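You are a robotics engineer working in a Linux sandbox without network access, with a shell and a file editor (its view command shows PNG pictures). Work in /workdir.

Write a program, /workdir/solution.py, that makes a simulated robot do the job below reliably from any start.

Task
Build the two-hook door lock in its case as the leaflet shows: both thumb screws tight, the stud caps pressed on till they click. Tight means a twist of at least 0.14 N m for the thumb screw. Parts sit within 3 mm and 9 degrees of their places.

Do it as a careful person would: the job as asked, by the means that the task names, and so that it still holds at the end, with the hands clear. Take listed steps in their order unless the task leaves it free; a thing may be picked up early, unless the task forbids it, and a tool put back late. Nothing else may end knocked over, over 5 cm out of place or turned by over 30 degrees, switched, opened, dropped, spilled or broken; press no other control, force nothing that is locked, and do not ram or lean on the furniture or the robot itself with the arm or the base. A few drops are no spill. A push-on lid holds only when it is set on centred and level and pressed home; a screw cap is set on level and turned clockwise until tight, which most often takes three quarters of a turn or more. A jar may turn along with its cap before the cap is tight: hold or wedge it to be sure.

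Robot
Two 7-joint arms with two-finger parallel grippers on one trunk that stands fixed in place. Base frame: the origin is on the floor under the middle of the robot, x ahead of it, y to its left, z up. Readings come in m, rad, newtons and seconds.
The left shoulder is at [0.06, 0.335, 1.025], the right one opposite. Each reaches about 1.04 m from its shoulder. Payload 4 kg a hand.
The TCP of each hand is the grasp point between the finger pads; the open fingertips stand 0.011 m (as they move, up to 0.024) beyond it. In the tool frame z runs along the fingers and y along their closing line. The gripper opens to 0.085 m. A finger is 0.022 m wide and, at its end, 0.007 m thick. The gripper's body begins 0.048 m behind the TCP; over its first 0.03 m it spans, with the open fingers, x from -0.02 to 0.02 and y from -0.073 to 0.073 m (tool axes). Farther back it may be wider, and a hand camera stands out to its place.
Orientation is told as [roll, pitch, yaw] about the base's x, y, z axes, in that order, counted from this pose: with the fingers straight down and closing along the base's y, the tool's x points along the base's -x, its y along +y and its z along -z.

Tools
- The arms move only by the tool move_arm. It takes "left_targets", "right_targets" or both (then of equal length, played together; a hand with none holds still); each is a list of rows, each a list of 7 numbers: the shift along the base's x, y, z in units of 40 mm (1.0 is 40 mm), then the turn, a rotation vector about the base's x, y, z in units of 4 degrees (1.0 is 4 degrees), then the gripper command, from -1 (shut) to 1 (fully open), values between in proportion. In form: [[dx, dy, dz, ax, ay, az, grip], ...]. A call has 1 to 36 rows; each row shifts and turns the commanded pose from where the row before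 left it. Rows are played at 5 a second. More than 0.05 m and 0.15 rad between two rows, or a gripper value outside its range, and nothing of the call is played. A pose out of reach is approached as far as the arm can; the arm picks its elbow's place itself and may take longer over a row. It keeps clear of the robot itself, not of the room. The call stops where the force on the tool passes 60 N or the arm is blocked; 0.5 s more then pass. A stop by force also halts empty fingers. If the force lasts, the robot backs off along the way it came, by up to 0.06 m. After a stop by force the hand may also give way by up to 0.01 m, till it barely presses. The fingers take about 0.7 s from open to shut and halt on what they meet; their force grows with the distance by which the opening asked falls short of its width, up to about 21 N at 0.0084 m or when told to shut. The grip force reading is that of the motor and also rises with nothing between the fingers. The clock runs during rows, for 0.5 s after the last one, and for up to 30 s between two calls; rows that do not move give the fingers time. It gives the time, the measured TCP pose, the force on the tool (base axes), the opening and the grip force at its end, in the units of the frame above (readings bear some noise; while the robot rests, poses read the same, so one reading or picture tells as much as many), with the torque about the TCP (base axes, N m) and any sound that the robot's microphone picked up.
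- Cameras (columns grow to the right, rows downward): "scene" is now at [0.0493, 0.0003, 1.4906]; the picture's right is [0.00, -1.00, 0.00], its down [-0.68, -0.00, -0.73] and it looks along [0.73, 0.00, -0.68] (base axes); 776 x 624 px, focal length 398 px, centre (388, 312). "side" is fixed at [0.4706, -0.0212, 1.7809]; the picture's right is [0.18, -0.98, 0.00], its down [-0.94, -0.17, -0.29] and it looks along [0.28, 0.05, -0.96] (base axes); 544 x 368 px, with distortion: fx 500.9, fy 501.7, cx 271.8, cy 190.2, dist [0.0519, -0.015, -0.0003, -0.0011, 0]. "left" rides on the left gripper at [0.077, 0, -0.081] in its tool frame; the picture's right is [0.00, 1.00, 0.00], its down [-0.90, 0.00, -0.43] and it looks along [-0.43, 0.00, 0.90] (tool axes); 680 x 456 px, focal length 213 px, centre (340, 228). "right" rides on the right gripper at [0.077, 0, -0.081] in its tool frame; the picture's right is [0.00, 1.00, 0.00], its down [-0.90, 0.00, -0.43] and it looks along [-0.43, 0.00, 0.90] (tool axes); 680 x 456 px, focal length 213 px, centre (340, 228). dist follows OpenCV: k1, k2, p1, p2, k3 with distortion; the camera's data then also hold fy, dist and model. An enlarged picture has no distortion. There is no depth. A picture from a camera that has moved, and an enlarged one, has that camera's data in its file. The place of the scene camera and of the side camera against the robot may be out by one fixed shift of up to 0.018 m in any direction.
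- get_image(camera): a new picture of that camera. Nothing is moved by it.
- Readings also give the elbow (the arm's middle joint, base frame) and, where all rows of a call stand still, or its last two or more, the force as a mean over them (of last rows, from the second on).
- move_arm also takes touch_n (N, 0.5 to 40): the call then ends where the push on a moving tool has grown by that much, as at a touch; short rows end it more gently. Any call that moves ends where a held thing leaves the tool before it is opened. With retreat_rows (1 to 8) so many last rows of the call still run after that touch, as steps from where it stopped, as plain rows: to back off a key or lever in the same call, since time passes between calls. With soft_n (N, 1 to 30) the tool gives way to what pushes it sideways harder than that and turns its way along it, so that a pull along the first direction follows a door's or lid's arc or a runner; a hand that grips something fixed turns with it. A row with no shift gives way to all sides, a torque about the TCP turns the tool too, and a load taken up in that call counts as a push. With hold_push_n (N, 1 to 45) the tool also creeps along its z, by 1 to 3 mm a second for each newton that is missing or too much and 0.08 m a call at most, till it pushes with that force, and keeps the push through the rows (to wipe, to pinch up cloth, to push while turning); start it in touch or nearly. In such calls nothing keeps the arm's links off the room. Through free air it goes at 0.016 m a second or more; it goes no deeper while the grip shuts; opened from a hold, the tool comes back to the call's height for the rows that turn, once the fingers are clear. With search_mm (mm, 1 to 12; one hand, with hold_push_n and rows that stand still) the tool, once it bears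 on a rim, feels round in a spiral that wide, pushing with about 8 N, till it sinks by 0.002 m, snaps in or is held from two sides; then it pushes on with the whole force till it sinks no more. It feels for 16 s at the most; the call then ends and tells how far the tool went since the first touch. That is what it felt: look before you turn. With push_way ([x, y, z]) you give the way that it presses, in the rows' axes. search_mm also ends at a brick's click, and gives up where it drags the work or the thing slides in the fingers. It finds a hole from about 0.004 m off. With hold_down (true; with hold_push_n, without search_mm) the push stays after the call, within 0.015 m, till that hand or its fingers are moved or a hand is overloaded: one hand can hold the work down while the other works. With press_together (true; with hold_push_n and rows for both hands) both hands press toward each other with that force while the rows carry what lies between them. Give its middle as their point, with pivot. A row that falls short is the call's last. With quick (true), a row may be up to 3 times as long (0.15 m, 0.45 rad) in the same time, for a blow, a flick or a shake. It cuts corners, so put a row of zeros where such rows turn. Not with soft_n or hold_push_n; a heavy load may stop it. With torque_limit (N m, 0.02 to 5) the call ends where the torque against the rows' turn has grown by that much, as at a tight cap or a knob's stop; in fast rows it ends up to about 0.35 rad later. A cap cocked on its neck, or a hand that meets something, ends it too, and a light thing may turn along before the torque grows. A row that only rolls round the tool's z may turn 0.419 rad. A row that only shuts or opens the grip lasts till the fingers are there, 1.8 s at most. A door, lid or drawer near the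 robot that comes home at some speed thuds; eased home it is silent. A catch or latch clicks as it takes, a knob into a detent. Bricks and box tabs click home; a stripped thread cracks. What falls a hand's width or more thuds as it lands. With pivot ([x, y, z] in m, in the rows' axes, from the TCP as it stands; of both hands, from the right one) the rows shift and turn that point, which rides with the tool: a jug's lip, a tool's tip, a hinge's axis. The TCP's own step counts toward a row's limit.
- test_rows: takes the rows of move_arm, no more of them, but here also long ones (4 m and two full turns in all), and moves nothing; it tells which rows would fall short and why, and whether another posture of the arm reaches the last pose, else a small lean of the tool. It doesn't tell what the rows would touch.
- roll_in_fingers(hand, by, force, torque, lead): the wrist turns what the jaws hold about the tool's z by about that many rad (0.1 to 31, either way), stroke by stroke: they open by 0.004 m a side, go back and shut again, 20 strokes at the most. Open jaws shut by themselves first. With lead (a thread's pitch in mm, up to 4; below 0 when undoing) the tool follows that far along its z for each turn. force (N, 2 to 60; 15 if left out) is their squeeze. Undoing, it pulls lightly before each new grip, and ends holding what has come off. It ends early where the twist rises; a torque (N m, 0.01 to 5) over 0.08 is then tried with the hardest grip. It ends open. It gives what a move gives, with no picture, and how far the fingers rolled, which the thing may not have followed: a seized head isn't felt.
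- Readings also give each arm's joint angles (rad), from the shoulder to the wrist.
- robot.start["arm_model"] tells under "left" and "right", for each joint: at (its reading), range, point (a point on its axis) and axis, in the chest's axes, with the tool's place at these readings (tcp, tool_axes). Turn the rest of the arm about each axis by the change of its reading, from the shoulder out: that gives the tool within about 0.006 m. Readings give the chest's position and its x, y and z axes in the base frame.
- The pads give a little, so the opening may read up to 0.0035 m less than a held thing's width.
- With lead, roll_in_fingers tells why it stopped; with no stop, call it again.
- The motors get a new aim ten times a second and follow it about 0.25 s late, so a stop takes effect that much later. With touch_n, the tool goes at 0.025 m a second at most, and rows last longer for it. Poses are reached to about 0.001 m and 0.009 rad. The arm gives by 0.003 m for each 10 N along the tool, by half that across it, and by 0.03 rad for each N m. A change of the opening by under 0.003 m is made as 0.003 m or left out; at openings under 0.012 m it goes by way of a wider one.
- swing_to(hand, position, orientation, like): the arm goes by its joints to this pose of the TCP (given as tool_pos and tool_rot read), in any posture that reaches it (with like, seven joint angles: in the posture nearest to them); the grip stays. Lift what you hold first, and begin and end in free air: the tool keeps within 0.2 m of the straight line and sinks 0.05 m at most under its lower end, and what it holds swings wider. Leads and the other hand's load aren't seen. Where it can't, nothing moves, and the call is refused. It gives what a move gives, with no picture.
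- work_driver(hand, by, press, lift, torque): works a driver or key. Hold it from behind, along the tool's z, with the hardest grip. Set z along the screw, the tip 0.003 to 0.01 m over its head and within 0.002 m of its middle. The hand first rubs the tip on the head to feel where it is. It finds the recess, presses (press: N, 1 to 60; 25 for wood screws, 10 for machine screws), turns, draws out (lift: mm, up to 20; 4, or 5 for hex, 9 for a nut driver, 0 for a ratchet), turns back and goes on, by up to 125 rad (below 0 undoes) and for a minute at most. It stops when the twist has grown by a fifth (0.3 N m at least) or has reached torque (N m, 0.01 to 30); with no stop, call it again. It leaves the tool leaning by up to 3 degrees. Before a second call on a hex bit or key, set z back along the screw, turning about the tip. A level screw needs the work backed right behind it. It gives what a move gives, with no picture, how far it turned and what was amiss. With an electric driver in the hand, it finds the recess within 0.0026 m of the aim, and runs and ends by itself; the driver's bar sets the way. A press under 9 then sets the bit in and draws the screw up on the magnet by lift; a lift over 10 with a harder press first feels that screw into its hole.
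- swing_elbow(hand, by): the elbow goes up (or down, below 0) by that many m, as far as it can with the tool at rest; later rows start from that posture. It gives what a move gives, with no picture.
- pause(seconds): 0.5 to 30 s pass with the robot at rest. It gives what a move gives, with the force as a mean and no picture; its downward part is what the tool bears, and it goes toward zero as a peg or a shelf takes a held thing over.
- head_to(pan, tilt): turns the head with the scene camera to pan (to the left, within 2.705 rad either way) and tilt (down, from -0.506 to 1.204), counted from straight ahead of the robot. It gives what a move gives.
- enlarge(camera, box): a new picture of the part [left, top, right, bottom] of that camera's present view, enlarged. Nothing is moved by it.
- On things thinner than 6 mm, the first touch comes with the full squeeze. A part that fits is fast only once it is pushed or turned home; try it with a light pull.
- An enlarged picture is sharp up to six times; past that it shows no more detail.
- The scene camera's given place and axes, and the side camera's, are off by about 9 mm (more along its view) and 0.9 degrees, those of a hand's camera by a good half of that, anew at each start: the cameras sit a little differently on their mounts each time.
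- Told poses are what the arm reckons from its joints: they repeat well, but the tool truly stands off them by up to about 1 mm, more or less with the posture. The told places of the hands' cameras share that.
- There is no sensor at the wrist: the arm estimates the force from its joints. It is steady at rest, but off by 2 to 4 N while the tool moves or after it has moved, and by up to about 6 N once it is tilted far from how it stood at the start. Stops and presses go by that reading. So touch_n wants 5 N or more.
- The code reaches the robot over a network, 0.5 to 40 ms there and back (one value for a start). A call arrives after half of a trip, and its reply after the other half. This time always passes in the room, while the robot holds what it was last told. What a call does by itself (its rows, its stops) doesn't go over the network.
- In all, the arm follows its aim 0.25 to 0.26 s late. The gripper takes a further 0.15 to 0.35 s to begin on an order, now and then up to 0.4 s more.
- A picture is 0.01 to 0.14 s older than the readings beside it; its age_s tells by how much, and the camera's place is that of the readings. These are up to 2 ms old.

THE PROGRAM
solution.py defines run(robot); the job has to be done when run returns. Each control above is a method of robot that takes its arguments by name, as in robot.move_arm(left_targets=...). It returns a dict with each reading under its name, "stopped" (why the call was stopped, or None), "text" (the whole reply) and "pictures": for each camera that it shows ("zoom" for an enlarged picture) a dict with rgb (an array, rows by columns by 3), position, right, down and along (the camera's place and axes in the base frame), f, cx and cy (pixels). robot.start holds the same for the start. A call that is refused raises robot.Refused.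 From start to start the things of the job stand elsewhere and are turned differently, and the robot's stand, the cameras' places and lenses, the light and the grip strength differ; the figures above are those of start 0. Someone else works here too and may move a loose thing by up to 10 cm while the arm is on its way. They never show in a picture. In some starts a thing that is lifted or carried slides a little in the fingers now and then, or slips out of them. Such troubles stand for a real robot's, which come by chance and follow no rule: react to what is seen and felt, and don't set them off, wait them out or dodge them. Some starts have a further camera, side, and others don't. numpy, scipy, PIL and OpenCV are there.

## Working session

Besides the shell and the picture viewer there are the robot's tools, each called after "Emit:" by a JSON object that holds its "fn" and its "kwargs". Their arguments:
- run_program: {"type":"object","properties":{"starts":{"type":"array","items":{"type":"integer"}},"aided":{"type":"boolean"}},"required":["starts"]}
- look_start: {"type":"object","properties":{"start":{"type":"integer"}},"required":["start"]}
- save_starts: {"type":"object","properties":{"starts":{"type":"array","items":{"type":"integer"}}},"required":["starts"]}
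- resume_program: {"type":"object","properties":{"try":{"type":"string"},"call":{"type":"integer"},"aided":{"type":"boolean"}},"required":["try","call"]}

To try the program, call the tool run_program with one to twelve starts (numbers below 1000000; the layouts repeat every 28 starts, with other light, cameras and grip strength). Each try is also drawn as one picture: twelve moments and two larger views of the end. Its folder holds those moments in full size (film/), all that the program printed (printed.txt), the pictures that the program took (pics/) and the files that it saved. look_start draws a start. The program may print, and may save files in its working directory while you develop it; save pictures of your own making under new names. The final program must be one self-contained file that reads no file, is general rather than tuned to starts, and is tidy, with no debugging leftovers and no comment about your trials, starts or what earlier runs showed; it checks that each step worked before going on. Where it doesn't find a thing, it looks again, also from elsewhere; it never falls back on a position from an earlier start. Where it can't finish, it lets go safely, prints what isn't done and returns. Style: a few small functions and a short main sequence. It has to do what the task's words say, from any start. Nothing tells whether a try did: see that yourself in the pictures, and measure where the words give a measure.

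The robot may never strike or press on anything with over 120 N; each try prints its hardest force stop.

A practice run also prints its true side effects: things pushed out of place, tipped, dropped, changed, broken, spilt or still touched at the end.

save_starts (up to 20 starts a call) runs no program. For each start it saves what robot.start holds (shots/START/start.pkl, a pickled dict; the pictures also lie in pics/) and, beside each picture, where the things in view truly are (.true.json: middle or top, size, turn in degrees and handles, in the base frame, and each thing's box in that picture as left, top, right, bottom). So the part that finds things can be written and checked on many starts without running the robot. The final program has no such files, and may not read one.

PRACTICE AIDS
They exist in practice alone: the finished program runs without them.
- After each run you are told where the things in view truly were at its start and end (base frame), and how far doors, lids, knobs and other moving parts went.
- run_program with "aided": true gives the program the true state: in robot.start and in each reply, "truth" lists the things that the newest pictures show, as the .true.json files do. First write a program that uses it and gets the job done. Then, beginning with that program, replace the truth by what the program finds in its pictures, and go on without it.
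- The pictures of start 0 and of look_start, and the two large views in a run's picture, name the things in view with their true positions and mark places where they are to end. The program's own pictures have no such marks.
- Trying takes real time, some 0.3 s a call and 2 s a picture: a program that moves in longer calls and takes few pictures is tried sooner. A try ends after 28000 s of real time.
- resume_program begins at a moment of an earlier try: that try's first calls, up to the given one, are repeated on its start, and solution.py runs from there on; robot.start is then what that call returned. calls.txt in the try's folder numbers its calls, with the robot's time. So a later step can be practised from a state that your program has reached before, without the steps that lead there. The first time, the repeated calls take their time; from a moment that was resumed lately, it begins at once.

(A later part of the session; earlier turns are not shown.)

```bash
cd /workdir; cat src/60_bench.py src/70_job.py
```

```text
# ---------------------------------------------------------------- looking at things and moving them

OUTLOOKS = ((660, 110, 370), (620, 40, 300), (690, 190, 440))
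TURNING_LINE = 660.0


def levelled(T):
    return pose(T[:3, 3], bearing(T[:3, 0]))


@dataclass
class Load:
    """A held thing, its pose in the tool's frame, and the width at which it is gripped."""
    thing: Thing
    held: np.ndarray
    width: float


class Bench:
    """The two hands, the table and what is known of the things on it."""

    def __init__(self, robot):
        self.hands = [Hand(robot, "left", 1), Hand(robot, "right", -1)]
        self.things, self.table, self.site, self.surveys, self.stale = [], None, None, 0, True
        for hand in self.hands:
            self.use(hand).gauge_camera()

    @property
    def lock(self):
        return [thing for thing in self.things if thing.seat is not None]

    def named(self, name):
        return [thing for thing in self.things if thing.kind.name == name]

    def obstacles(self, but=None):
        return np.concatenate([thing.skin for thing in self.things if thing is not but] + [self.table.leaflet])

    def neighbours(self, thing):
        return [other.body for other in self.things if other is not thing and
                norm(other.middle - thing.middle) < other.kind.shape.radius + thing.kind.shape.radius + 20]

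    def use(self, hand):
        """Gets the other hand out of the way."""
        for other in self.hands:
            if other is not hand and norm(offset(other.tool, other.home)[:3]) > 20:
                self.travel(other, other.home)
        return hand

    def travel(self, hand, goal):
        """Takes a hand and its load over everything to a goal, turning well off the leaflet."""
        change = hand.stance(goal) - hand.stance(hand.tool)
        if norm(change[:2]) < 8 and norm(change[3:]) < 5:
            return hand.move(raised(goal, max(0, -change[2])), goal)
        load = [apply(hand.load.held, hand.load.thing.kind.shape.corners)] if hand.load else []
        corners = np.concatenate([*load, *(list(itertools.product(*box.T)) for box in gripper_boxes(hand.opening))])
        ceiling = 12 + max([TABLE + 45] + [apply(thing.pose, thing.kind.shape.corners)[:, 2].max() for thing in self.things])

        def over(T, line=np.inf):
            return pose((min(0, line - T[0, 3]), 0, max(0, ceiling - apply(T, corners)[:, 2].min()))) @ T

        if abs(hand.wrist_turn(goal) - hand.wrist_turn(hand.tool)) > 40:
            upright = over(tool_pose(*hand.stance(hand.tool)[:4]), TURNING_LINE)
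            hand.move(over(hand.tool), over(hand.tool, TURNING_LINE), upright)
            hand.swing(hand.tool[:3, 3], hand.wrist_turn(goal))
        hand.move(over(hand.tool), over(hand.tool, TURNING_LINE), over(goal, TURNING_LINE), over(goal), goal)

    def survey(self):
        """Looks over the whole table, from other places each time, and finds the things that are not in the lock."""
        x, *sides = OUTLOOKS[self.surveys % len(OUTLOOKS)]
        self.surveys, scans = self.surveys + 1, []
        for hand in self.hands:
            self.use(hand).asked = FULLY_OPEN
            for y in sides:
                tool = tool_pose(0, 0, 0, 180, 15)
                self.travel(hand, pose((x, y * hand.sign, TABLE + 360) - apply(tool, hand.mount[:3, 3])) @ tool)
                scans.append(Scan(hand.overlook()))
        lock = self.lock
        wanted = [kind for kind in KINDS.values() for _ in range(kind.count - sum(t.kind is kind for t in lock))]
        self.things = lock + find_things(scans, wanted, lock)
        self.table = Table(scans, self.things)

    def locate(self, hand, thing):
        """Finds a thing again from close by."""
        shape, racked = thing.kind.shape, thing.kind.name in RACKED
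        view = hand.look(apply(thing.pose, shape.corners), 12)
        spread = freedom(thing.pose, (2.5, 2.5, 3 if racked else 0.3), [2 * racked] * 2 + [1.5 if shape.radius > 60 else 5],
                         pose(thing.middle))
        yaws = range(0, 180, 15) if thing.kind.name == "cylinder" else (0,)
        found = max((fit(shape, thing.pose @ pose(yaw=yaw), spread, [view], self.neighbours(thing)) for yaw in yaws),
                    key=lambda found: found.support)
        if found.support < 0.4:
            raise Trouble(f"the {thing.kind.name} is not where it was")
        thing.pose = found.pose

    def locate_lock(self, hand, others=()):
        """Finds the case again, or its cover once that is on, and with it all that is in the lock."""
        lock = self.lock
        main = max(lock, key=lambda thing: {"cover": 2, "case": 1}.get(thing.kind.name, 0))
        view = hand.look(apply(main.pose, main.kind.shape.corners), 5)
        others = [thing.body for thing in lock if thing is not main] + list(others)
        found = fit(main.kind.shape, main.pose, freedom(main.pose, (2, 2, 1), (0.3, 0.3, 1)), [view], others)
        if found.support < 0.35:
            raise Trouble("the case is not where it was")
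        sunk = main.pose[2, 3] - found.pose[2, 3]
        hand.relevel(sunk)
        moved = raised(levelled(found.pose), sunk) @ inv(levelled(main.pose))
        for thing in lock:
            thing.pose = moved @ thing.pose

    def locate_in_hand(self, hand):
        """Finds how a held thing sits in the fingers."""
        load = hand.load
        if abs(hand.opening - load.width) > 3:
            hand.load = None
            raise Trouble(f"the {load.thing.kind.name} slipped out of the fingers")
        shape, guess = load.thing.kind.shape, hand.tool @ load.held
        view, pinch = hand.look(apply(guess, shape.corners)), hand.tool @ pose((0, 0, fingertip(load.width) - 5))
        firm = fit(shape, guess, freedom(guess, (0.7, 0.3, 0.2), (0.3, 0.3, 1), pinch), [view])
        slid = fit(shape, guess, freedom(guess, (3, 0.3, 3), (0.5, 6, 2), pinch), [view])
        load.held = inv(hand.tool) @ (slid if slid.support > firm.support + 0.08 else firm).pose

    def pick(self, thing, goals, extra, hands):
        """Looks at a thing from close by, grips it so that it can go to one of the goals, and lifts it."""
        name, points = thing.kind.name, self.obstacles(thing)
        for height in (45, 10):
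            plan = best_plan(hands, thing.kind, thing.pose, goals, extra, points)
            if plan is None:
                raise Trouble(f"no hand can take the {name} there")
            hands = [hand := self.use(plan.hand)]
            hand.asked, grasp = min(FULLY_OPEN, plan.grip.width + APPROACH), thing.pose @ plan.tool
            self.travel(hand, raised(grasp, height))
            if height > 10:
                self.locate(hand, thing)
        hand.trim(raised(grasp, 10), (0.6, 0.6, 2, 0.6, 0.6, 0.8))
        if hand.feel(hand.tool[2, 3] - grasp[2, 3], stride=3) and hand.tool[2, 3] > grasp[2, 3] + 1.5:
            raise Trouble(f"the fingers met something over the {name}")
        hand.open_to(0)
        if abs(hand.opening - plan.grip.width) > 2.5:
            raise Trouble(f"the fingers did not close on the {name}")
        hand.load = Load(thing, pose((inv(hand.tool) @ grasp)[:3, 3] * (1, 0, 1)) @ inv(plan.tool), plan.grip.width)
        hand.move(raised(hand.tool, 36), stride=12)
        return plan

    def let_go(self, hand):
        hand.open_to(hand.opening + RELEASE + 0.5)
        hand.load = None
        hand.move(raised(hand.tool, 45), stride=12)

    def set_down(self, hand, spot):
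        """Sets a held thing down on the table."""
        load = hand.load
        self.travel(hand, raised(spot, 45) @ inv(load.held))
        self.locate_in_hand(hand)
        hand.move(raised(spot, 8) @ inv(load.held), stride=15)
        hand.feel(12)
        there = hand.tool @ load.held
        load.thing.pose = pose((*there[:2, 3], TABLE), bearing(there[:3, 0]))
        self.let_go(hand)

    def shift(self, thing, goals, extra):
        """Takes a thing to one of some places on the table."""
        plan = self.pick(thing, goals, extra, self.hands)
        self.set_down(plan.hand, plan.goal)

    def spots_for(self, thing):
        others = [other.skin for other in self.things if other is not thing]
        return clear_spots(self.table, thing.kind, others + [apply(self.site, SITE)])

    def free_hands(self):
        """Sets down what a hand still holds, and lifts the hands off the work."""
        for hand in self.hands:
            if hand.load and abs(hand.opening - hand.load.width) < 3:
                spots, costs = self.spots_for(hand.load.thing)
                costs += hand.strain(spots @ inv(hand.load.held)) + norm(spots[:, :2, 3] - hand.tool[:2, 3], axis=1) / 100
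                self.set_down(hand, spots[costs.argmin()])
            elif hand.tool[2, 3] < TABLE + 100:
                self.let_go(hand)
            hand.load = None

    def relay(self, thing, seat):
        """Sets a thing down on a clear spot from which it can be taken to its seat."""
        spots, costs = self.spots_for(thing)
        lock = np.concatenate([other.skin for other in self.lock] + [self.table.leaflet])
        costs += onward_costs(self.hands, thing.kind, spots, self.site @ seat, lock)
        best = np.argsort(costs + np.random.default_rng(0).random(len(costs)))[:400]
        self.shift(thing, spots[best], costs[best])
# ---------------------------------------------------------------- the job

def set_up_case(bench):
    """Puts the case where both hands reach it well, after clearing that place."""
    case, = bench.named("case")
    sites, costs = site_costs(bench.hands, bench.table, case, bench.things)
    bench.site = sites[costs.argmin()]
    for thing in bench.things:
        if thing is not case and thing.kind.grips and in_the_way(thing, bench.site) < 10:
            bench.relay(thing, next(pose(seat) for name, *seat in LEAFLET if name == thing.kind.name))
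    if not np.allclose(bench.site, case.pose):
        bench.shift(case, [bench.site], [0])
    case.seat = np.eye(4)


def place_of(bench, kind, seat):
    """Where a seat is now, going by the part that it mates with."""
    mate, case = bench.named(MATES.get(kind.name, "case"))[0], bench.named("case")[0]
    place = levelled(mate.pose) @ inv(mate.seat) @ seat
    return raised(place, case.pose[2, 3] + seat[2, 3] - place[2, 3])


def insert(bench, hand, seat):
    """Lowers a held part into its seat."""
    load, kind = hand.load, hand.load.thing.kind
    for attempt in range(2):
        bench.travel(hand, raised(place_of(bench, kind, seat), kind.entry + 25) @ inv(load.held))
        bench.locate_in_hand(hand)
        bench.locate_lock(hand, [(kind.shape, hand.tool @ load.held)])
        place = place_of(bench, kind, seat)
        goal = place @ inv(load.held)
        show = lambda what: log("  ", what, kind.name, offset(inv(bench.site) @ hand.tool @ load.held, inv(bench.site) @ place), hand.force)
        hand.move(raised(goal, kind.entry + 4), stride=12)
        hand.trim(raised(goal, kind.entry + 4), (0.3, 0.3, 2, 0.4, 0.4, 0.2 if kind.shape.radius > 60 else 0.6))
        show("trimmed")
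        hand.feel(kind.entry + 8)
        show("touch")
        if hand.tool[2, 3] - goal[2, 3] > 0.7:
            hand.play([STILL] * 5, hold_push_n=30 if kind.name == "cap" else 12, push_way=[0, 0, -1])
            show("press")
        if kind.name == "screw":
            return
        if hand.tool[2, 3] - goal[2, 3] > 1.7:
            hand.play([STILL] * 2, hold_push_n=12, push_way=[0, 0, -1], search_mm=2)
            show("search")
        if hand.tool[2, 3] - goal[2, 3] < 1.7:
            return
    raise Trouble(f"the {kind.name} does not go in")


def tighten(hand):
    for _ in range(3):
        reply = hand.call("roll_in_fingers", hand=hand.side, by=31, torque=0.2, lead=1.0)
        log("rolled", hand.tool[:3, 3], hand.opening, reply["stopped"], reply[hand.side + "_moment"])
        if reply["stopped"]:
            break


def fit_part(bench, kind, seat):
    seats = [seat @ pose(yaw=yaw) for yaw in range(0, 360, kind.period)]
    bench.site = bench.named("case")[0].pose
    goals, extra = [place_of(bench, kind, seat) for seat in seats], [0] * len(seats)
    loose = [thing for thing in bench.named(kind.name) if thing.seat is None]
    if not loose:
        raise Trouble(f"the {kind.name} was not found")
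    plans = [best_plan(bench.hands, kind, thing.pose, goals, extra, bench.obstacles(thing)) for thing in loose]
    costs = [plan.cost if plan else np.inf for plan in plans]
    thing = loose[np.argmin(costs)]
    if min(costs) > 14:
        bench.relay(thing, seat)
    plan = bench.pick(thing, goals, extra, bench.hands)
    hand, seat = plan.hand, next(seat for seat, goal in zip(seats, goals) if goal is plan.goal)
    insert(bench, hand, seat)
    if kind.name == "screw":
        tighten(hand)
    bench.let_go(hand)
    thing.pose = place_of(bench, kind, seat)
    bench.locate_lock(hand, [thing.body])
    thing.pose = guess = place_of(bench, kind, seat)
    view = hand.look(apply(guess, kind.shape.corners))
    found = fit(kind.shape, guess, freedom(guess, (1, 1, 1), (1, 1, 2)), [view], bench.neighbours(thing))
    case = bench.named("case")[0].pose
    log("verify", kind.name, offset(inv(case) @ found.pose, seat), round(found.support, 2))
    found = fit(kind.shape, guess, freedom(guess, (1, 1, 0.1), (0.1, 0.1, 2)), [view], bench.neighbours(thing))
    log("seat", kind.name, offset(inv(case) @ found.pose, seat), round(found.support, 2))
    thing.pose, thing.seat = found.pose, seat
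    hand.play([STILL])


def next_step(bench):
    if bench.stale:
        bench.free_hands()
        bench.survey()
        bench.stale = False
    elif not bench.lock:
        set_up_case(bench)
    else:
        name, *seat = LEAFLET[len(bench.lock) - 1]
        fit_part(bench, KINDS[name], pose(seat))


def run(robot):
    bench, troubles = Bench(robot), 0
    while len(bench.lock) <= len(LEAFLET) and troubles < 4:
        try:
            next_step(bench)
        except Trouble as trouble:
            print(trouble)
            troubles, bench.stale = troubles + 1, True
    bench.use(None)
```

```bash
cd /workdir; cat dev/harness.py dev/spy.py dev/lg.sh dev/ck.py dev/refit.py dev/lib.py; ls runs/012_start3 | head -50; ls runs/013_start1
```

```text
import pickle as _pk, json as _js, glob as _gl, os as _os, time as _tm, sys, traceback
np.set_printoptions(suppress=True,linewidth=200,precision=2)
_N=[0]
def start_no(): return int(_os.getcwd().split('start')[-1].split('_')[0])
def overlay(v,items,tag,others=()):
    im=v.rgb[:,:,::-1].clip(0,255).astype(np.uint8).copy()
    for shape,T in items:
        c=contour(shape,T,v,others,spacing=5,most=900)
        for u,o in zip(v.project(c.points),c.outline): cv2.circle(im,tuple(np.round(u*16).astype(int)),12,(255,0,255) if o else (255,200,0),-1,cv2.LINE_AA,4)
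    cv2.putText(im,tag,(4,16),0,.55,(0,0,255),2); _N[0]+=1; cv2.imwrite(f'o{_N[0]:03d}.jpg',im)
def sp(T): return f"{T[:3,3].round(1)} {turn_vector(T).round(1)}"
_LOG=open('log.txt','w'); _T=[0]; _CALLS=[0]
def log(*a): print(f'{_T[0]:.0f}s c{_CALLS[0]} o{_N[0]}',*a,file=_LOG,flush=True)
class _Robot:
    def __init__(s,r): s._r=r; s.start=r.start; s.Refused=r.Refused
    def __getattr__(s,n):
        f=getattr(s._r,n)
        def g(**a):
            _CALLS[0]+=1
            r=f(**a)
            if 'time_s' in r:
                _T[0]=r['time_s']
                if r['right_elbow'][1]<-.5 or r['left_elbow'][1]>.5: log('  ELBOW',r['left_elbow'],r['right_elbow'])
            if n not in('enlarge','get_image'):
                extra=[l for l in r['text'].splitlines() if not l.startswith(('left_','right_','time_s','chest','head')) and 'joints allow' not in l and 'changed by as much as was asked' not in l]
                if extra: log('  text:',n,' | '.join(extra)[:400])
                k=[x for x in r if not x.startswith(('left','right','chest','head','time_s','text','stopped','pictures'))]
                if k: log('  keys:',str({x:r[x] for x in k if x!='truth'})[:300])
            return r
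        return g
def _name(shape): return [k for k,s in SHAPES.items() if s is shape][0]
_fit=fit; _LAST=[None,None,0]
def fit(shape,guess,spread,views,others=()):
    f=_fit(shape,guess,spread,views,others); fr=sys._getframe(1); who=fr.f_code.co_name
    many=who.startswith('<')
    if many: who=fr.f_back.f_code.co_name
    if views[0].size[0]==680 and shape is not OPEN_FINGERS:
        name=_name(shape)
        if views[0] is _LAST[0] and _LAST[1] is shape and not (many and f.support>_LAST[2]):
            if not many: log('   and',who,name,f'{f.support:.2f}',offset(f.pose,guess).round(1))
        else:
            if views[0] is _LAST[0] and many: _N[0]-=1
            _LAST[:]=views[0],shape,f.support
            overlay(views[0],[(shape,f.pose)],f'{_N[0]+1} {who} {name} {f.support:.2f}',others)
            v=views[0]; _pk.dump(dict(name=name,who=who,guess=guess,spread=spread,found=f.pose,rgb=cv2.imencode('.jpg',(v.rgb*.7).clip(0,255).astype(np.uint8),[1,97])[1],f=v.f,centre=v.centre,camera=v.camera,tool=v.tool,boxes=v.boxes,others=[(_name(o),T) for o,T in others]),open(f'f{_N[0]:03d}.pkl','wb'))
            log('   fit',who,name,f'{f.support:.2f}',offset(f.pose,guess).round(1))
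    return f
_pick=Bench.pick
def _pick2(self,thing,*a,**k):
    log('PICK',thing.kind.name,sp(thing.pose)); plan=_pick(self,thing,*a,**k); h=plan.hand
    log('  picked',h.side,plan.grip.width,f'open {h.opening:.1f} cost {plan.cost:.1f} stance',h.stance(h.tool).round(),'goal',sp(plan.goal)); return plan
Bench.pick=_pick2
def _state(b):
    return dict(start=start_no(),time=_T[0],calls=_CALLS[0],hands=[{k:v for k,v in h.__dict__.items() if k!='robot'} for h in b.hands],
        things=[dict(t.__dict__,kind=t.kind.name) for t in b.things],table=b.table.__dict__ if b.table else None,
        rest={k:v for k,v in b.__dict__.items() if k not in('hands','things','table','robot')})
def _restore(b,robot,d):
    b.hands=[Hand.__new__(Hand) for _ in d['hands']]
    for h,x in zip(b.hands,d['hands']): h.__dict__.update(x,robot=robot)
    b.things=[Thing(**dict(t,kind=KINDS[t['kind']])) for t in d['things']]
    b.table=Table.__new__(Table); b.table.__dict__.update(d['table']); b.__dict__.update(d['rest']); _CALLS[0]=d['calls']; _T[0]=d['time']
_init=Bench.__init__
def _init2(self,robot):
    t=robot.start['time_s']
    if t==0: return _init(self,robot)
    for f in sorted(_gl.glob(f'/workdir/runs/*_start{start_no()}*/ck_*.pkl'))[::-1]:
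        d=_pk.load(open(f,'rb'))
        if abs(d['time']-t)<.02: _restore(self,robot,d); log('resumed',f); return
    raise SystemExit('no checkpoint at %s'%t)
Bench.__init__=_init2
_step=next_step
def next_step(bench,*a,**k):
    if not bench.stale:
        _pk.dump(_state(bench),open(f'ck_{_CALLS[0]:04d}.pkl','wb')); log('CHECKPOINT',_CALLS[0],'lock',len(bench.lock))
    try: return _step(bench,*a,**k)
    except Trouble as e: log('TROUBLE',e); raise
_run=run
def run(robot):
    t=_tm.time()
    try: _run(_Robot(robot))
    except Exception: log(traceback.format_exc()); print('EXC',traceback.format_exc()[-300:])
    log('END real',round(_tm.time()-t),'cpu',round(_tm.process_time()))
_call0=Hand.call
def _spy(self,control,**a):
    r=_call0(self,control,**a)
    if r['time_s']>122:
        p=self.robot._r.enlarge(camera='scene',box=[330,270,620,400])['pictures']['zoom']['rgb'][:,:,::-1].copy()
        cv2.putText(p,f"{r['time_s']} {control} {self.side}",(4,20),0,.7,(0,0,255),2); cv2.imwrite(f'spy{_CALLS[0]:03d}.jpg',p)
        log('spy',control,self.side,self.stance(self.tool).round(),r[self.side+'_joint angles'])
    if r['time_s']>158: raise RuntimeError
    return r
Hand.call=_spy
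#!/bin/sh
# lg.sh run-dir... : short log
for d in "$@"; do echo "== $d"; grep -v '^ *File\|^    \|~~~\|CHECKPOINT\|keys:' $d/log.txt | cut -c1-${W:-200}; done
import sys,pickle; sys.path.insert(0,'/workdir/dev')
from lib import *
for f in sys.argv[1:]:
    d=pickle.load(open(f,'rb')); print(f,[round(h['level'],1) for h in d['hands']])
    print('; '.join(f"{t['kind']} {t['pose'][:3,3].round().astype(int).tolist()} {bearing(t['pose'][:3,0]):.0f}" for t in d['things'] if t['seat'] is None or t['kind']=='case'))
import sys,pickle,glob; sys.path.insert(0,'/workdir/dev')
from lib import *
def load(f):
    d=pickle.load(open(f,'rb')); rgb=cv2.imdecode(d['rgb'],1).astype(np.float32)/.7
    d['view']=View(rgb,d['f'],d['centre'],d['camera'],d['tool'],d['boxes']); d['others']=[(SHAPES[n],T) for n,T in d['others']]; d['shape']=SHAPES[d['name']]
    return d
if __name__=='__main__':
  for f in sorted(sum((glob.glob(a) for a in sys.argv[1:]),[])):
    d=load(f); g=d['found']
    r=fit(d['shape'],g,freedom(g,(1,1,2),(0.01,0.01,1),pose(apply(g,d['shape'].middle))),[d['view']],d['others'])
    print(f[5:],d['who'],d['name'],'loose z vs guess',offset(r.pose,d['guess']).round(2),round(r.support,2),'tool',d['tool'][:3,3].round())
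import sys,glob,pickle,json,time,os
sys.path.insert(0,'/workdir')
for f in sorted(glob.glob('/workdir/src/*.py')): exec(compile(open(f).read(),f,'exec'))
from mont import mont
np.set_printoptions(suppress=True,linewidth=200,precision=2)
def told(p): return pose(np.array(p['position'])*1e3,rot=np.array([p['right'],p['down'],p['along']]).T)
def draw(v,items,im=None,r=12,others=()):
    im=v.rgb[:,:,::-1].clip(0,255).astype(np.uint8).copy() if im is None else im
    for shape,T in items:
        c=contour(shape,T,v,others,spacing=4,most=900)
        for u,o in zip(v.project(c.points),c.outline): cv2.circle(im,tuple(np.round(u*16).astype(int)),r,(255,0,255) if o else (255,200,0),-1,cv2.LINE_AA,4)
    return im
NAMES={'lock case':'case','lock hook':'hook','guide block':'guide','drive hub':'hub','strike plunger':'plunger','detent block':'detent','drive bar':'bar','faceplate':'faceplate','lock cover':'cover','square spindle':'spindle','backplate':'backplate','key cylinder':'cylinder','thumb lever':'lever','pull handle':'handle','thumb screw':'screw','stud cap':'cap'}
def truth_pose(t):
    k=NAMES[t['name']]; s=SHAPES[k]
    return k,pose(np.array(t['centre'])*1e3,t['yaw'])@pose(-s.middle)
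def truth(k):
    out={}
    for f in glob.glob(f'/workdir/shots/{k%28}/pics/*.true.json'):
        for t in json.load(open(f))['things']:
            if t['name'] in NAMES: out[tuple(t['centre'])]=truth_pose(t)+(t['tilt'],)
    return list(out.values())
calls.txt
ck_0039.pkl
ck_0073.pkl
ck_0095.pkl
ck_0135.pkl
ck_0154.pkl
ck_0179.pkl
ck_0239.pkl
ck_0260.pkl
ck_0283.pkl
ck_0303.pkl
ck_0328.pkl
ck_0351.pkl
ck_0372.pkl
ck_0394.pkl
ck_0419.pkl
ck_0447.pkl
ck_0468.pkl
ck_0491.pkl
ck_0513.pkl
ck_0535.pkl
ck_0553.pkl
ck_0576.pkl
f001.pkl
f002.pkl
f003.pkl
f004.pkl
f005.pkl
f006.pkl
f007.pkl
f008.pkl
f009.pkl
f010.pkl
f011.pkl
f012.pkl
f013.pkl
f014.pkl
f015.pkl
f016.pkl
f017.pkl
f018.pkl
f019.pkl
f020.pkl
f021.pkl
f022.pkl
f023.pkl
f024.pkl
f025.pkl
f026.pkl
f027.pkl
calls.txt
film
film.png
log.txt
pics
printed.txt
solution.py
```

View /workdir/runs/012_start3/film.png

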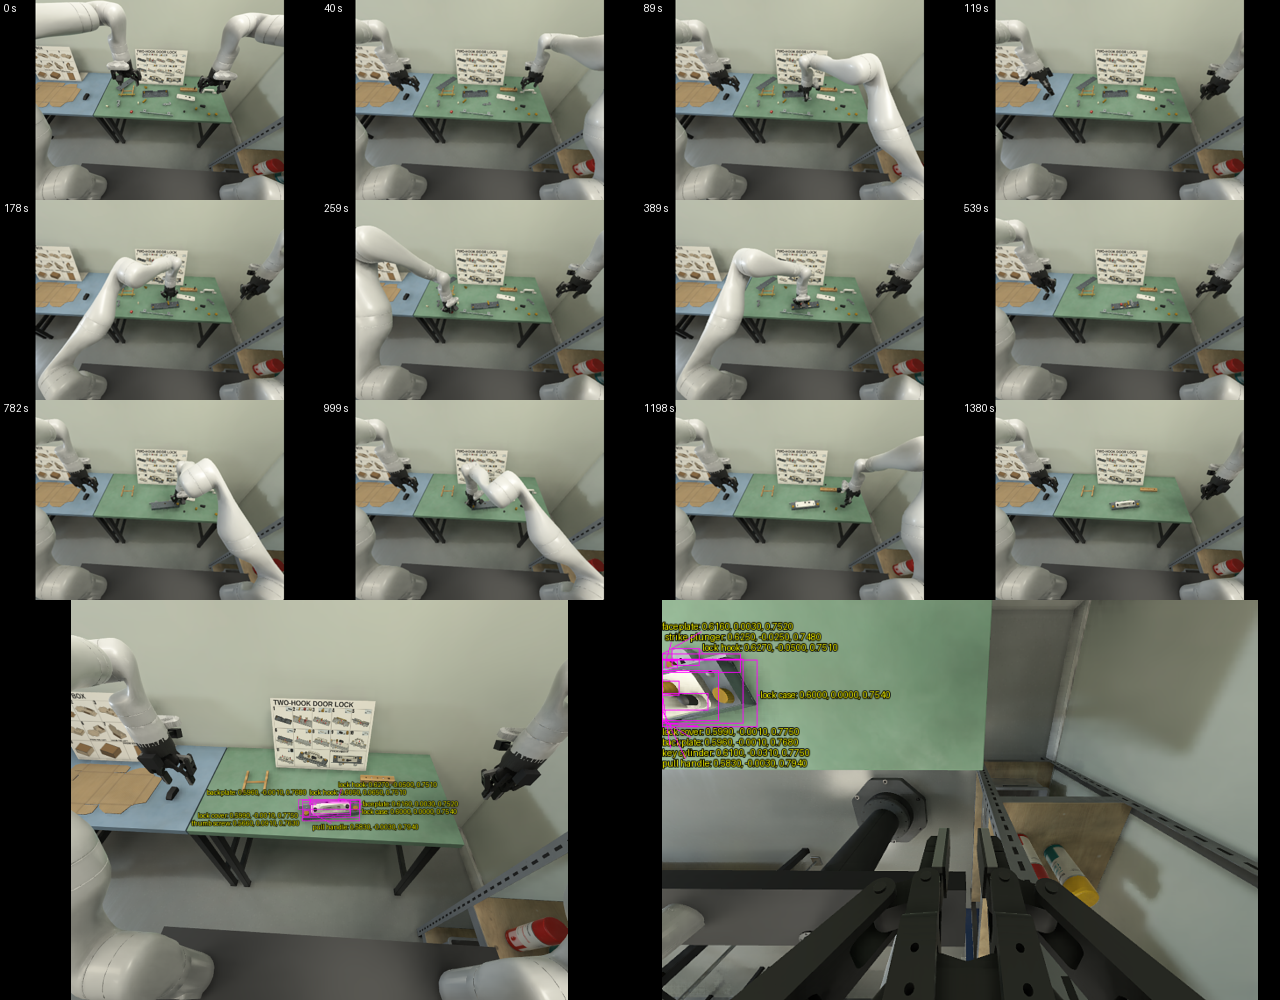

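```bash
cd /workdir; W=170 dev/lg.sh runs/012_start3 | grep -v 'ELBOW' | head -230
```

```text
== runs/012_start3
55s c39 o0 PICK hook [609.7  -0.1 740. ] [0.  0.  6.2]
81s c43 o1    fit locate hook 0.70 [ 0.5 -1.1  0.2  0.   0.   0.1]
88s c48 o1   picked right 22 open 22.0 cost 2.9 stance [ 610.   -1.  801. -264.   -0.    0.] goal [ 650. -380.  740.] [  0.   0. 120.]
101s c52 o2    fit locate_in_hand hook 0.62 [-0.  -0.   0.  -0.1  0.2  0.2]
101s c52 o2    and locate_in_hand hook 0.62 [-0.1 -0.1  0.  -0.3  0.6  0.3]
108s c56 o2 PICK case [717.   86.7 740. ] [  0.    0.  -83.2]
123s c61 o3    fit locate case 0.67 [ 1.  -0.2 -0.1  0.   0.   0.1]
130s c65 o3   picked left 62 open 62.0 cost 4.2 stance [717.  86. 794. 277.   0.   0.] goal [600.   0. 740.] [  0.   0. 100.]
143s c69 o4    fit locate_in_hand case 0.62 [ 0.1 -0.3 -0.1  0.2 -0.  -0.1]
143s c69 o4    and locate_in_hand case 0.62 [ 0.1 -0.4 -0.2  0.5 -0.  -0.1]
150s c73 o4 PICK plunger [635.9 171.2 740. ] [ 0.  0. 57.]
153s c75 o5    fit locate plunger 0.64 [ 0.5 -1.3 -0.1  0.   0.  -0.5]
158s c79 o5   picked left 12 open 12.0 cost 1.4 stance [635. 171. 805. 146.  -0.   0.] goal [625.2 -24.8 743. ] [  0.    0.  100.1]
166s c83 o6    fit locate_in_hand plunger 0.71 [ 0.1  0.2  0.1 -0.   0.2 -0.7]
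166s c83 o6    and locate_in_hand plunger 0.72 [ 0.   0.2 -0.1 -0.1  0.7 -0.7]
166s c84 o7    fit locate_lock case 0.64 [-0.  -0.1  0.   0.   0.  -0.2]
170s c87 o7    trimmed plunger [ 0.   -0.25  6.4   0.09 -0.1   0.04] [-0.3 -0.2  0.5]
172s c88 o7    touch plunger [ 0.   -0.25  1.    0.09 -0.1   0.04] [-0.4  0.1  0.4]
174s c89 o7    press plunger [-0.19 -0.43  0.9   0.09  0.01  0.04] [-4.9  3.1 11.4]
179s c93 o8    fit locate_lock case 0.61 [ 0.1  0.1  0.4  0.1  0.1 -0. ]
179s c94 o9    fit fit_part plunger 0.53 [ 0.3 -0.4 -0.5 -0.1  0.4  1.4]
179s c94 o9 verify plunger [-0.42 -0.2  -0.51  0.45  0.04  1.37] 0.53
179s c94 o9    and fit_part plunger 0.55 [ 0.5  0.1 -0.   0.   0.  -0.1]
179s c94 o9 seat plunger [-0.01 -0.47 -0.01  0.   -0.   -0.09] 0.55
180s c95 o9 PICK detent [522.1 256.1 740. ] [ 0.   0.  72.4]
187s c99 o10    fit locate detent 0.84 [ 0.7 -2.5  0.2  0.   0.  -0.1]
200s c106 o10   picked left 18 open 18.0 cost 1.4 stance [523. 254. 805.  72.  -0.  -0.] goal [605.8  30.6 743. ] [  0.    0.  -80.1]
206s c108 o10   text: swing_to stopped (left hand): the held thing left the tool; the commanded pose is now the measured one
206s c108 o10 TROUBLE the left arm was stopped
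232s c135 o10 PICK detent [520.8 254.4 740. ] [  0.    0.  141.2]
255s c140 o11    fit locate detent 0.79 [ 0.7 -1.3  0.2  0.   0.  -0.8]
261s c144 o11   picked left 16 open 16.0 cost 1.4 stance [522. 253. 805.  50.   0.   0.] goal [605.8  30.6 743. ] [ 0.   0.  99.9]
263s c146 o12    fit locate_in_hand detent 0.67 [ 0.2 -0.3  0.1  0.  -0.  -0.1]
263s c146 o12    and locate_in_hand detent 0.69 [-0.2 -0.3  0.7 -0.   0.  -0.2]
263s c147 o13    fit locate_lock case 0.62 [ 0.1 -0.2 -0.  -0.1 -0.2  0.1]
265s c148 o13    trimmed detent [ 0.02  0.15  6.82 -0.03  0.34  0.26] [-0.6 -0.4 -0.9]
267s c149 o13    touch detent [-0.17 -0.32  0.42 -0.03  0.34  0.26] [0.5 0.3 0.3]
270s c152 o14    fit locate_lock case 0.59 [ 0.   0.1  0.3 -0.  -0.2 -0. ]
270s c153 o15    fit fit_part detent 0.59 [ 0.8  0.5 -0.2  0.2 -1.1  0.4]
270s c153 o15 verify detent [ 0.35 -0.84 -0.15 -1.08 -0.03  0.44] 0.59
270s c153 o15    and fit_part detent 0.57 [ 0.5  0.4 -0.   0.  -0.   0.5]
270s c153 o15 seat detent [ 0.34 -0.6  -0.   -0.02 -0.    0.46] 0.57
271s c154 o15 PICK guide [561.9 454.1 740. ] [ 0.   0.  75.4]
281s c158 o16    fit locate guide 0.81 [0.7 0.1 0.  0.  0.  1.6]
287s c162 o16   picked left 18 open 18.0 cost 2.2 stance [554. 456. 805. 167.  -0.  -0.] goal [583.1 -35.4 743. ] [  0.   0. -80.]
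298s c166 o17    fit locate_in_hand guide 0.80 [ 0.1  0.   0.1 -0.  -0.   0.2]
298s c166 o17    and locate_in_hand guide 0.83 [-0.3 -0.   0.7 -0.  -0.4  0.3]
298s c167 o18    fit locate_lock case 0.68 [ 0.1 -0.3 -0.2 -0.  -0.1  0. ]
303s c171 o18    trimmed guide [-0.07  0.32 21.67  0.29 -0.08 -0.28] [-0.9 -1.1  0.4]
306s c172 o18    touch guide [ 0.03  0.3   0.77  0.29 -0.08 -0.28] [-0.8  0.5  0.8]
308s c173 o18    press guide [-0.3   0.13  0.66  0.23 -0.08 -0.28] [-5.   3.7 12.3]
313s c177 o19    fit locate_lock case 0.66 [-0.2  0.3 -0.2  0.  -0.2 -0. ]
313s c178 o20    fit fit_part guide 0.83 [-0.3 -0.3  0.2  0.1  0.1 -0.1]
313s c178 o20 verify guide [-0.28  0.39  0.21  0.1  -0.09 -0.11] 0.83
313s c178 o20    and fit_part guide 0.81 [-0.2 -0.3  0.   0.   0.  -0.2]
313s c178 o20 seat guide [-0.3   0.26  0.    0.   -0.   -0.2 ] 0.81
314s c179 o20 PICK guide [608.4 215.9 740. ] [ 0.   0.  11.1]
321s c183 o21    fit locate guide 0.78 [ 1.1  0.7  0.1  0.   0.  -0.4]
326s c187 o21   picked left 18 open 18.0 cost 2.2 stance [608. 225. 805. 101.   0.   0.] goal [572.   27.6 743. ] [  0.   0. -80.]
334s c191 o22    fit locate_in_hand guide 0.76 [ 0.   0.1  0.1 -0.1  0.  -0.1]
334s c191 o22    and locate_in_hand guide 0.87 [-0.7 -0.1  1.4 -0.1 -0.5 -0.1]
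334s c192 o23    fit locate_lock case 0.65 [-0.1 -0.1  0.3 -0.1 -0.2  0.1]
338s c195 o23    trimmed guide [-0.04  0.06 21.48 -0.07  0.12 -0.26] [-0.3  0.7 -0.8]
341s c196 o23    touch guide [-0.34 -0.5   2.48 -0.07  0.12 -0.26] [-0.8  0.5  2.2]
343s c197 o23    press guide [-0.51 -0.58  2.48 -0.07  0.23 -0.26] [-4.5  2.9 13.1]
359s c198 o23   text: move_arm the left tool went since the first touch: [0.0001, -0.0001, 0.0]
359s c198 o23    search guide [-0.63 -0.77  2.44 -0.3   0.35 -0.54] [-0.2  2.6  7.5]
362s c201 o24    fit locate_in_hand guide 0.85 [-0. -0. -0. -0. -0.  0.]
362s c201 o24    and locate_in_hand guide 0.85 [-0.  -0.   0.  -0.1 -0.1 -0. ]
362s c202 o25    fit locate_lock case 0.66 [-0.2 -0.2 -0.1 -0.  -0.1  0.2]
367s c206 o25    trimmed guide [-0.24  0.02 22.89  0.03 -0.12  0.16] [-0.2  0.1  0.7]
371s c207 o25    touch guide [-0.38 -0.16  2.69  0.03 -0.12  0.16] [-0.2  0.4  0.2]
372s c208 o25    press guide [-0.44 -0.26  2.59  0.03  0.05 -0.01] [-4.6  3.7 12.6]
389s c209 o25   text: move_arm the left tool went since the first touch: [0.0002, -0.0001, 0.0]
389s c209 o25    search guide [-0.61 -0.54  2.55 -0.2   0.17 -0.12] [-0.5  3.8  7.1]
389s c209 o25 TROUBLE the guide does not go in
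400s c214 o26    fit locate_in_hand guide 0.81 [-0.   0.1 -0.   0.   0.   0. ]
400s c214 o26    and locate_in_hand guide 0.81 [-0.1  0.1 -0.1  0.1  0.1  0.1]
419s c239 o26 PICK guide [689.1  79.9 740. ] [ 0.   0.  60.5]
430s c242 o27    fit locate guide 0.77 [ 0.6  0.5  0.1  0.   0.  -0.6]
436s c246 o27   picked left 18 open 18.0 cost 2.2 stance [697.  76. 804. 150.   0.   0.] goal [571.6  27.2 743. ] [  0.    0.  100.2]
442s c250 o28    fit locate_in_hand guide 0.81 [-0.7 -0.5  0.   0.   0.1  0.3]
442s c250 o28    and locate_in_hand guide 0.72 [-1.5  0.1 -0.9  0.2 -0.3  0. ]
442s c251 o29    fit locate_lock case 0.58 [-0.6  0.1 -0.3 -0.1  0.   0.4]
444s c252 o29    trimmed guide [-0.21 -0.21 21.82  0.05  0.27 -0.16] [-1.6  0.6  1.2]
447s c253 o29    touch guide [-0.7   0.48  0.82  0.05  0.27 -0.16] [-0.5 -0.3  2.6]
448s c254 o29    press guide [-0.83  0.3   0.72  0.05  0.27 -0.16] [-3.   0.4 11.4]
453s c258 o30    fit locate_lock case 0.60 [ 0.  -0.2  0.2 -0.2 -0.   0. ]
453s c259 o31    fit fit_part guide 0.75 [ 1.   0.1  0.7 -0.  -1.1 -0.2]
453s c259 o31 verify guide [-0.1  -0.98  0.73 -1.05  0.2  -0.19] 0.75
453s c259 o31    and fit_part guide 0.64 [ 0.6  0.   0.  -0.  -0.   0.2]
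453s c259 o31 seat guide [-0.07 -0.58  0.01 -0.01  0.    0.16] 0.64
454s c260 o31 PICK hub [793.9 178.9 740. ] [  0.    0.  -36.7]
465s c264 o32    fit locate hub 0.79 [ 0.9 -0.3  0.2  0.   0.  -0.2]
472s c269 o32   picked left 34.8 open 34.8 cost 6.0 stance [791. 189. 803. 323. -10.  -0.] goal [604.7   0.7 743. ] [  0.    0.  100.6]
488s c273 o33    fit locate_in_hand hub 0.75 [-0.1 -0.4 -0.   0.2  0.1 -0.1]
488s c273 o33    and locate_in_hand hub 0.76 [-0.1 -0.3 -0.1  1.   0.3 -0.2]
488s c274 o34    fit locate_lock case 0.68 [ 0.2  0.2 -0.6  0.1  0.1 -0.2]
489s c275 o34    trimmed hub [-0.25 -0.02  9.94  0.18  0.24  0.09] [ 0.4 -0.2  0.6]
492s c276 o34    touch hub [-0.89 -0.12  0.84  0.18  0.24 -0.03] [-0.9 -0.6  1.3]
493s c277 o34    press hub [-0.92 -0.25  0.59 -0.16  0.12  0.09] [-3.9  2.4 12.4]
498s c281 o35    fit locate_lock case 0.67 [-0.3  0.  -0.1  0.1  0.1  0.1]
498s c282 o36    fit fit_part hub 0.69 [ 0.2 -0.4  0.6  1.   0.2  0.2]
498s c282 o36 verify hub [-0.48 -0.16  0.63 -0.01 -1.05  0.15] 0.69
498s c282 o36    and fit_part hub 0.65 [ 0.1 -0.   0.   0.   0.   0.4]
498s c282 o36 seat hub [-0.07 -0.13  0.03 -0.   -0.02  0.43] 0.65
499s c283 o36 PICK hook [585.1 373.1 740. ] [ 0.   0.  92.7]
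506s c287 o37    fit locate hook 0.71 [0.9 0.2 0.4 0.  0.  0.2]
512s c291 o37   picked left 22 open 22.0 cost 1.6 stance [586. 374. 803. 183.  -0.  -0.] goal [615.2 -56.1 743. ] [  0.    0.  100.5]
521s c295 o38    fit locate_in_hand hook 0.52 [ 0.4  0.1  0.1 -0.1  0.4  0.6]
521s c295 o38    and locate_in_hand hook 0.72 [ 0.1  0.   0.3 -0.5  3.3  0.7]
521s c296 o39    fit locate_lock case 0.63 [ 0.  -0.6  0.4  0.1  0.1 -0.1]
522s c297 o39    trimmed hook [-0.07 -0.13 21.28 -0.11 -0.06  0.15] [-1.1  0.1  0.7]
526s c298 o39    touch hook [-0.19 -0.5   0.18 -0.11 -0.17  0.16] [-0.5  0.9  1.8]
529s c301 o40    fit locate_lock case 0.63 [-0.   0.   0.1  0.3  0.1 -0.1]
529s c302 o41    fit fit_part hook 0.72 [ 0.5 -0.   0.3  0.3  0.1  0.2]
529s c302 o41 verify hook [-0.14 -0.51  0.33  0.08 -0.33  0.17] 0.72
529s c302 o41    and fit_part hook 0.71 [ 0.4 -0.1  0.   0.   0.   0.2]
529s c302 o41 seat hook [-0.18 -0.42  0.02  0.01 -0.01  0.18] 0.71
530s c303 o41 PICK hook [ 649.8 -378.9  740. ] [  0.    0.  120.1]
542s c308 o42    fit locate hook 0.76 [ 0.1 -0.9  0.2  0.   0.   0.1]
547s c312 o42   picked right 22 open 22.0 cost 2.8 stance [ 650. -380.  806. -150.    0.   -0.] goal [594.3  57.5 743. ] [  0.    0.  100.2]
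555s c316 o43    fit locate_in_hand hook 0.70 [-0.1 -0.   0.1 -0.   0.2 -0.1]
555s c316 o43    and locate_in_hand hook 0.72 [-0.2 -0.   0.2 -0.1  0.6 -0.1]
555s c317 o44    fit locate_lock case 0.66 [-0.2  0.5  0.  -0.   0.   0.2]
559s c320 o44    trimmed hook [-0.29  0.14 20.52 -0.08  0.12  0.18] [-1.1  1.3 -2.1]
562s c321 o44    touch hook [ 0.13 -0.34  1.82 -0.08  0.12  0.18] [ 0.4 -0.1  1.6]
564s c322 o44    press hook [ 0.06 -0.58  1.52 -0.31  0.4   0.18] [-2.6 -1.5 10.6]
569s c326 o45    fit locate_lock case 0.68 [ 0.1 -0.   0.1 -0.1  0.1  0.1]
569s c327 o46    fit fit_part hook 0.74 [-0.2  0.2  0.2  0.2  0.3  0.2]
569s c327 o46 verify hook [ 0.23  0.18  0.25  0.25 -0.24  0.23] 0.74
569s c327 o46    and fit_part hook 0.73 [-0.3  0.2  0.   0.   0.   0.3]
569s c327 o46 seat hook [ 0.19  0.22  0.02  0.01 -0.    0.27] 0.73
570s c328 o46 PICK bar [691.2 329.8 749.3] [ 0.2  0.3 94. ]
586s c335 o47    fit locate bar 0.89 [ 0.6 -0.8  1.4  0.1  0.2 -0. ]
591s c339 o47   picked left 13 open 12.8 cost 1.9 stance [692. 329. 812.  94.  -0.   1.] goal [587.7  -2.2 752. ] [  0.    0.  100.5]
594s c341 o48    fit locate_in_hand bar 0.85 [ 0.  -0.2 -0.  -0.1 -0.  -0.1]
594s c341 o48    and locate_in_hand bar 0.86 [ 0.  -0.2  0.  -0.2 -0.  -0.1]
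594s c342 o49    fit locate_lock case 0.68 [ 0.4 -0.1 -0.4  0.   0.  -0. ]
596s c343 o49    trimmed bar [-0.02 -0.05 13.05 -0.05 -0.31 -0.02] [ 0.1 -0.3 -0.7]
599s c344 o49    touch bar [-0.23 -0.6   1.25  0.01 -0.31 -0.02] [-1.7  0.7  1.2]
600s c345 o49    press bar [-0.48 -0.93  1.05 -0.16 -0.31 -0.02] [-3.9  1.7 12.2]
605s c349 o50    fit locate_lock case 0.70 [ 0.1  0.  -0.2  0.1  0.  -0. ]
605s c350 o51    fit fit_part bar 0.88 [0.8 0.1 0.8 0.4 0.2 0. ]
605s c350 o51 verify bar [-0.08 -0.75  0.81  0.12 -0.38  0.03] 0.88
605s c350 o51    and fit_part bar 0.82 [0.7 0.3 0.  0.  0.  0. ]
605s c350 o51 seat bar [ 0.13 -0.76  0.04  0.   -0.04  0.03] 0.82
606s c351 o51 PICK faceplate [531.6  62.  740. ] [ -0.   -0.  -94.4]
617s c355 o52    fit locate faceplate 0.96 [0.7 0.3 0.1 0.  0.  0. ]
623s c359 o52   picked left 4 open 3.6 cost 1.4 stance [515.  64. 804. 266.  -0.  -0.] goal [610.9   1.8 743. ] [  0.    0.  100.4]
635s c363 o53    fit locate_in_hand faceplate 0.86 [-0.  -0.3  0.  -0.   0.1 -0.1]
635s c363 o53    and locate_in_hand faceplate 0.86 [-0.  -0.3 -0.2 -0.1  0.1 -0.1]
635s c364 o54    fit locate_lock case 0.76 [-0.3 -0.2 -0.   0.   0.  -0. ]
638s c366 o54    trimmed faceplate [ 0.07 -0.03 29.89  0.06 -0.29  0.15] [-0.9  0.5 -1.5]
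642s c367 o54    touch faceplate [-0.07 -0.32  0.29  0.06 -0.12  0.15] [-1.   0.   0.9]
645s c370 o55    fit locate_lock case 0.75 [ 0.3 -0.3  0.4 -0.  -0.   0. ]
645s c371 o56    fit fit_part faceplate 0.92 [ 0.1 -0.1  0.3  0.1  0.1  0. ]
645s c371 o56 verify faceplate [-0.07 -0.05  0.29  0.08 -0.09  0.03] 0.92
645s c371 o56    and fit_part faceplate 0.92 [ 0.1 -0.1  0.   0.   0.   0. ]
645s c371 o56 seat faceplate [-0.08 -0.07  0.01  0.   -0.01  0.03] 0.92
646s c372 o56 PICK cover [839.  362.6 746.4] [  1.    3.6 -32.4]
650s c374 o57    fit locate cover 0.91 [ 0.1  0.6  1.7  0.1 -0.1  0. ]
657s c378 o57   picked left 58 open 58.0 cost 9.8 stance [841. 362. 806. 148.  16.  -0.] goal [598.1  -1.  761. ] [  0.    0.  100.4]
672s c382 o58    fit locate_in_hand cover 0.81 [-0.1  0.4  0.1  0.1 -0.   0.1]
672s c382 o58    and locate_in_hand cover 0.81 [-0.1  0.4  0.2  0.1 -0.   0.1]
672s c383 o59    fit locate_lock case 0.45 [ 0.7 -0.5  0.4  0.  -0.   0. ]
678s c388 o59    trimmed cover [-0.14 -0.03 12.12 -0.03  0.17  0.03] [-1.4  1.2 -3. ]
681s c389 o59    touch cover [0.47 0.32 0.52 0.07 0.06 0.07] [ 0.   1.7 -1.5]
684s c392 o60    fit locate_lock case 0.87 [-0.7  0.   0.1  0.   0.  -0.1]
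684s c393 o61    fit fit_part cover 0.91 [ 0.6 -0.   0.3 -0.   0.1  0.1]
684s c393 o61 verify cover [-0.11 -0.55  0.33  0.14  0.    0.07] 0.91
684s c393 o61    and fit_part cover 0.90 [0.6 0.1 0.  0.  0.  0.1]
684s c393 o61 seat cover [-0.04 -0.55  0.01  0.   -0.    0.07] 0.9
685s c394 o61 PICK screw [ 529.5 -326.1  740. ] [0.  0.  0.1]
701s c399 o62    fit locate screw 0.65 [-0.2 -0.8 -0.   0.   0.  -0.6]
707s c403 o62   picked right 19.8 open 19.6 cost 1.4 stance [ 529. -327.  814. -121.   -0.    0.] goal [601.2 -98.5 752.5] [ 0.   0.  70.5]
713s c407 o63    fit locate_in_hand screw 0.64 [ 0.1  0.1  0.   0.   0.  -0.2]
713s c407 o63    and locate_in_hand screw 0.64 [ 0.1 -0.  -0.1 -0.1  0.1 -0.8]
713s c408 o64    fit locate_lock cover 0.78 [-0.4  0.7  0.1 -0.1  0.  -0.2]
715s c409 o64    trimmed screw [ 0.25  0.04 14.78  0.22 -0.1   0.46] [-0.4  1.6 -1.3]
717s c410 o64    touch screw [-0.06  0.17  4.08  0.19 -0.05  0.46] [-1.1  0.   0.2]
719s c411 o64    press screw [ 0.04  0.15  4.08  0.19 -0.05  0.46] [-4.9 -2.  11.4]
782s c412 o64   text: roll_in_fingers fingers rolled: 17.802 | strokes: 6
782s c412 o64 rolled [600.1  -97.7  792.15] 29.6 None [-0.09, 0.06, -0.13]
853s c413 o64   text: roll_in_fingers fingers rolled: 15.708 | strokes: 6
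853s c413 o64 rolled [600.3  -97.3  789.05] 29.6 None [-0.15, 0.25, 0.03]
891s c414 o64   text: roll_in_fingers fingers rolled: 4.416 | strokes: 4 | stopped: the twist at the wrist rose to the torque asked for
891s c414 o64 rolled [600.6  -97.4  788.35] 29.6 the twist at the wrist rose to the torque asked for [0.07, 0.04, 0.01]
894s c417 o65    fit locate_lock cover 0.83 [ 0.4 -0.   0.6  0.1  0.1  0.2]
894s c418 o66    fit fit_part screw 0.69 [-0.6  0.2 -0.8 -0.  -0.3 -0.2]
894s c418 o66 verify screw [ 0.28 -0.15 -0.8  -0.34  0.1  -0.13] 0.69
894s c418 o66    and fit_part screw 0.64 [-0.3  0.2 -0.  -0.  -0.  -0.1]
894s c418 o66 seat screw [ 0.2  -0.43 -0.03 -0.    0.   -0.08] 0.64
895s c419 o66 PICK screw [ 531.5 -379.4  740. ] [0.  0.  0.3]
905s c423 o67    fit locate screw 0.67 [-0.1 -0.9 -0.1  0.   0.   1.2]
912s c428 o67   picked right 19.8 open 19.6 cost 1.4 stance [ 532. -381.  812. -329.    0.    0.] goal [566.5  91.  752.5] [ 0.   0.  70.4]
916s c430 o68    fit locate_in_hand screw 0.45 [ 0.4 -1.2 -0.4 -0.1 -0.1 -0.1]
916s c430 o68    and locate_in_hand screw 0.65 [-0.1  0.6 -2.4  0.8  0.2 -0.4]
916s c431 o69    fit locate_lock cover 0.91 [-0.6  0.2 -0.1  0.  -0.   0.1]
924s c437 o69    trimmed screw [-0.07 -0.14 15.14  0.17 -0.09 -0.17] [ 1.4  0.6 -1.8]
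926s c438 o69    touch screw [ 0.45  0.47  3.84  0.17 -0.09 -0.28] [ 1.4 -0.5  1.3]
928s c439 o69    press screw [ 0.45  0.47  3.74  0.17 -0.09 -0.28] [-2.3 -3.7 12.5]
999s c440 o69   text: roll_in_fingers fingers rolled: 16.581 | strokes: 6
999s c440 o69 rolled [565.7   91.4  792.64] 29.6 None [0.23, 0.37, -0.08]
1070s c441 o69   text: roll_in_fingers fingers rolled: 15.708 | strokes: 6
1070s c441 o69 rolled [565.7   91.   791.34] 29.6 None [0.2, 0.24, -0.02]
1108s c442 o69   text: roll_in_fingers fingers rolled: 5.62 | strokes: 4 | stopped: the twist at the wrist rose to the torque asked for
1108s c442 o69 rolled [566.    91.1  790.34] 29.6 the twist at the wrist rose to the torque asked for [-0.21, 0.09, 0.21]
1111s c445 o70    fit locate_lock cover 0.87 [ 0.3  0.2 -0.1  0.   0.  -0. ]
1111s c446 o71    fit fit_part screw 0.68 [-0.5  0.1 -0.7  0.1 -0.3  0.1]
1111s c446 o71 verify screw [ 0.17 -0.02 -0.73 -0.3  -0.06  0.16] 0.68
1111s c446 o71    and fit_part screw 0.65 [-0.3 -0.1 -0.   0.  -0.   0.1]
1111s c446 o71 seat screw [-0.14 -0.16 -0.02 -0.    0.    0.17] 0.65
1112s c447 o71 PICK backplate [ 692.9 -170.9  740. ] [ 0.  0. 79.]
1124s c451 o72    fit locate backplate 0.89 [ 0.2 -0.6  0.2  0.   0.  -0.1]
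1142s c457 o72   picked right 48 open 48.0 cost 1.4 stance [ 693. -171.  799. -281.    0.   -0.] goal [595.4  -0.9 764. ] [  0.    0.  100.5]
1144s c459 o73    fit locate_in_hand backplate 0.83 [ 0.  -0.3  0.   0.3  0.1  0.2]
1144s c459 o73    and locate_in_hand backplate 0.84 [ 0.  -0.3  0.   0.4  0.1  0.1]
1144s c460 o74    fit locate_lock cover 0.92 [-0.1  0.   0.2 -0.  -0.  -0. ]
1147s c462 o74    trimmed backplate [ 0.16  0.02 29.03  0.13  0.22 -0.05] [ 0.6  1.8 -3.9]
1151s c463 o74    touch backplate [-0.1  -0.56  0.03  0.02 -0.12  0.01] [0.6 0.8 0. ]
1154s c466 o75    fit locate_lock cover 0.82 [ 0.4 -0.1 -0.5  0.  -0.  -0.1]
1154s c467 o76    fit fit_part backplate 0.87 [0.3 0.2 0.5 0.3 0.1 0.1]
1154s c467 o76 verify backplate [ 0.1  -0.89  0.48  0.02 -0.3   0.17] 0.87
1154s c467 o76    and fit_part backplate 0.83 [0.3 0.3 0.1 0.1 0.  0.1]
1154s c467 o76 seat backplate [ 0.17 -0.89  0.07 -0.   -0.07  0.17] 0.83
1155s c468 o76 PICK spindle [ 785.9 -253.5  744. ] [ 0.   0.  90.3]
1165s c472 o77    fit locate spindle 0.78 [-1.2 -1.   0.   0.   0.  -0.7]
1172s c477 o77   picked right 8 open 8.0 cost 2.6 stance [ 780. -254.  838. -180.   10.   -0.] goal [605.1   0.7 743. ] [  -0.    -0.  -169.3]
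```

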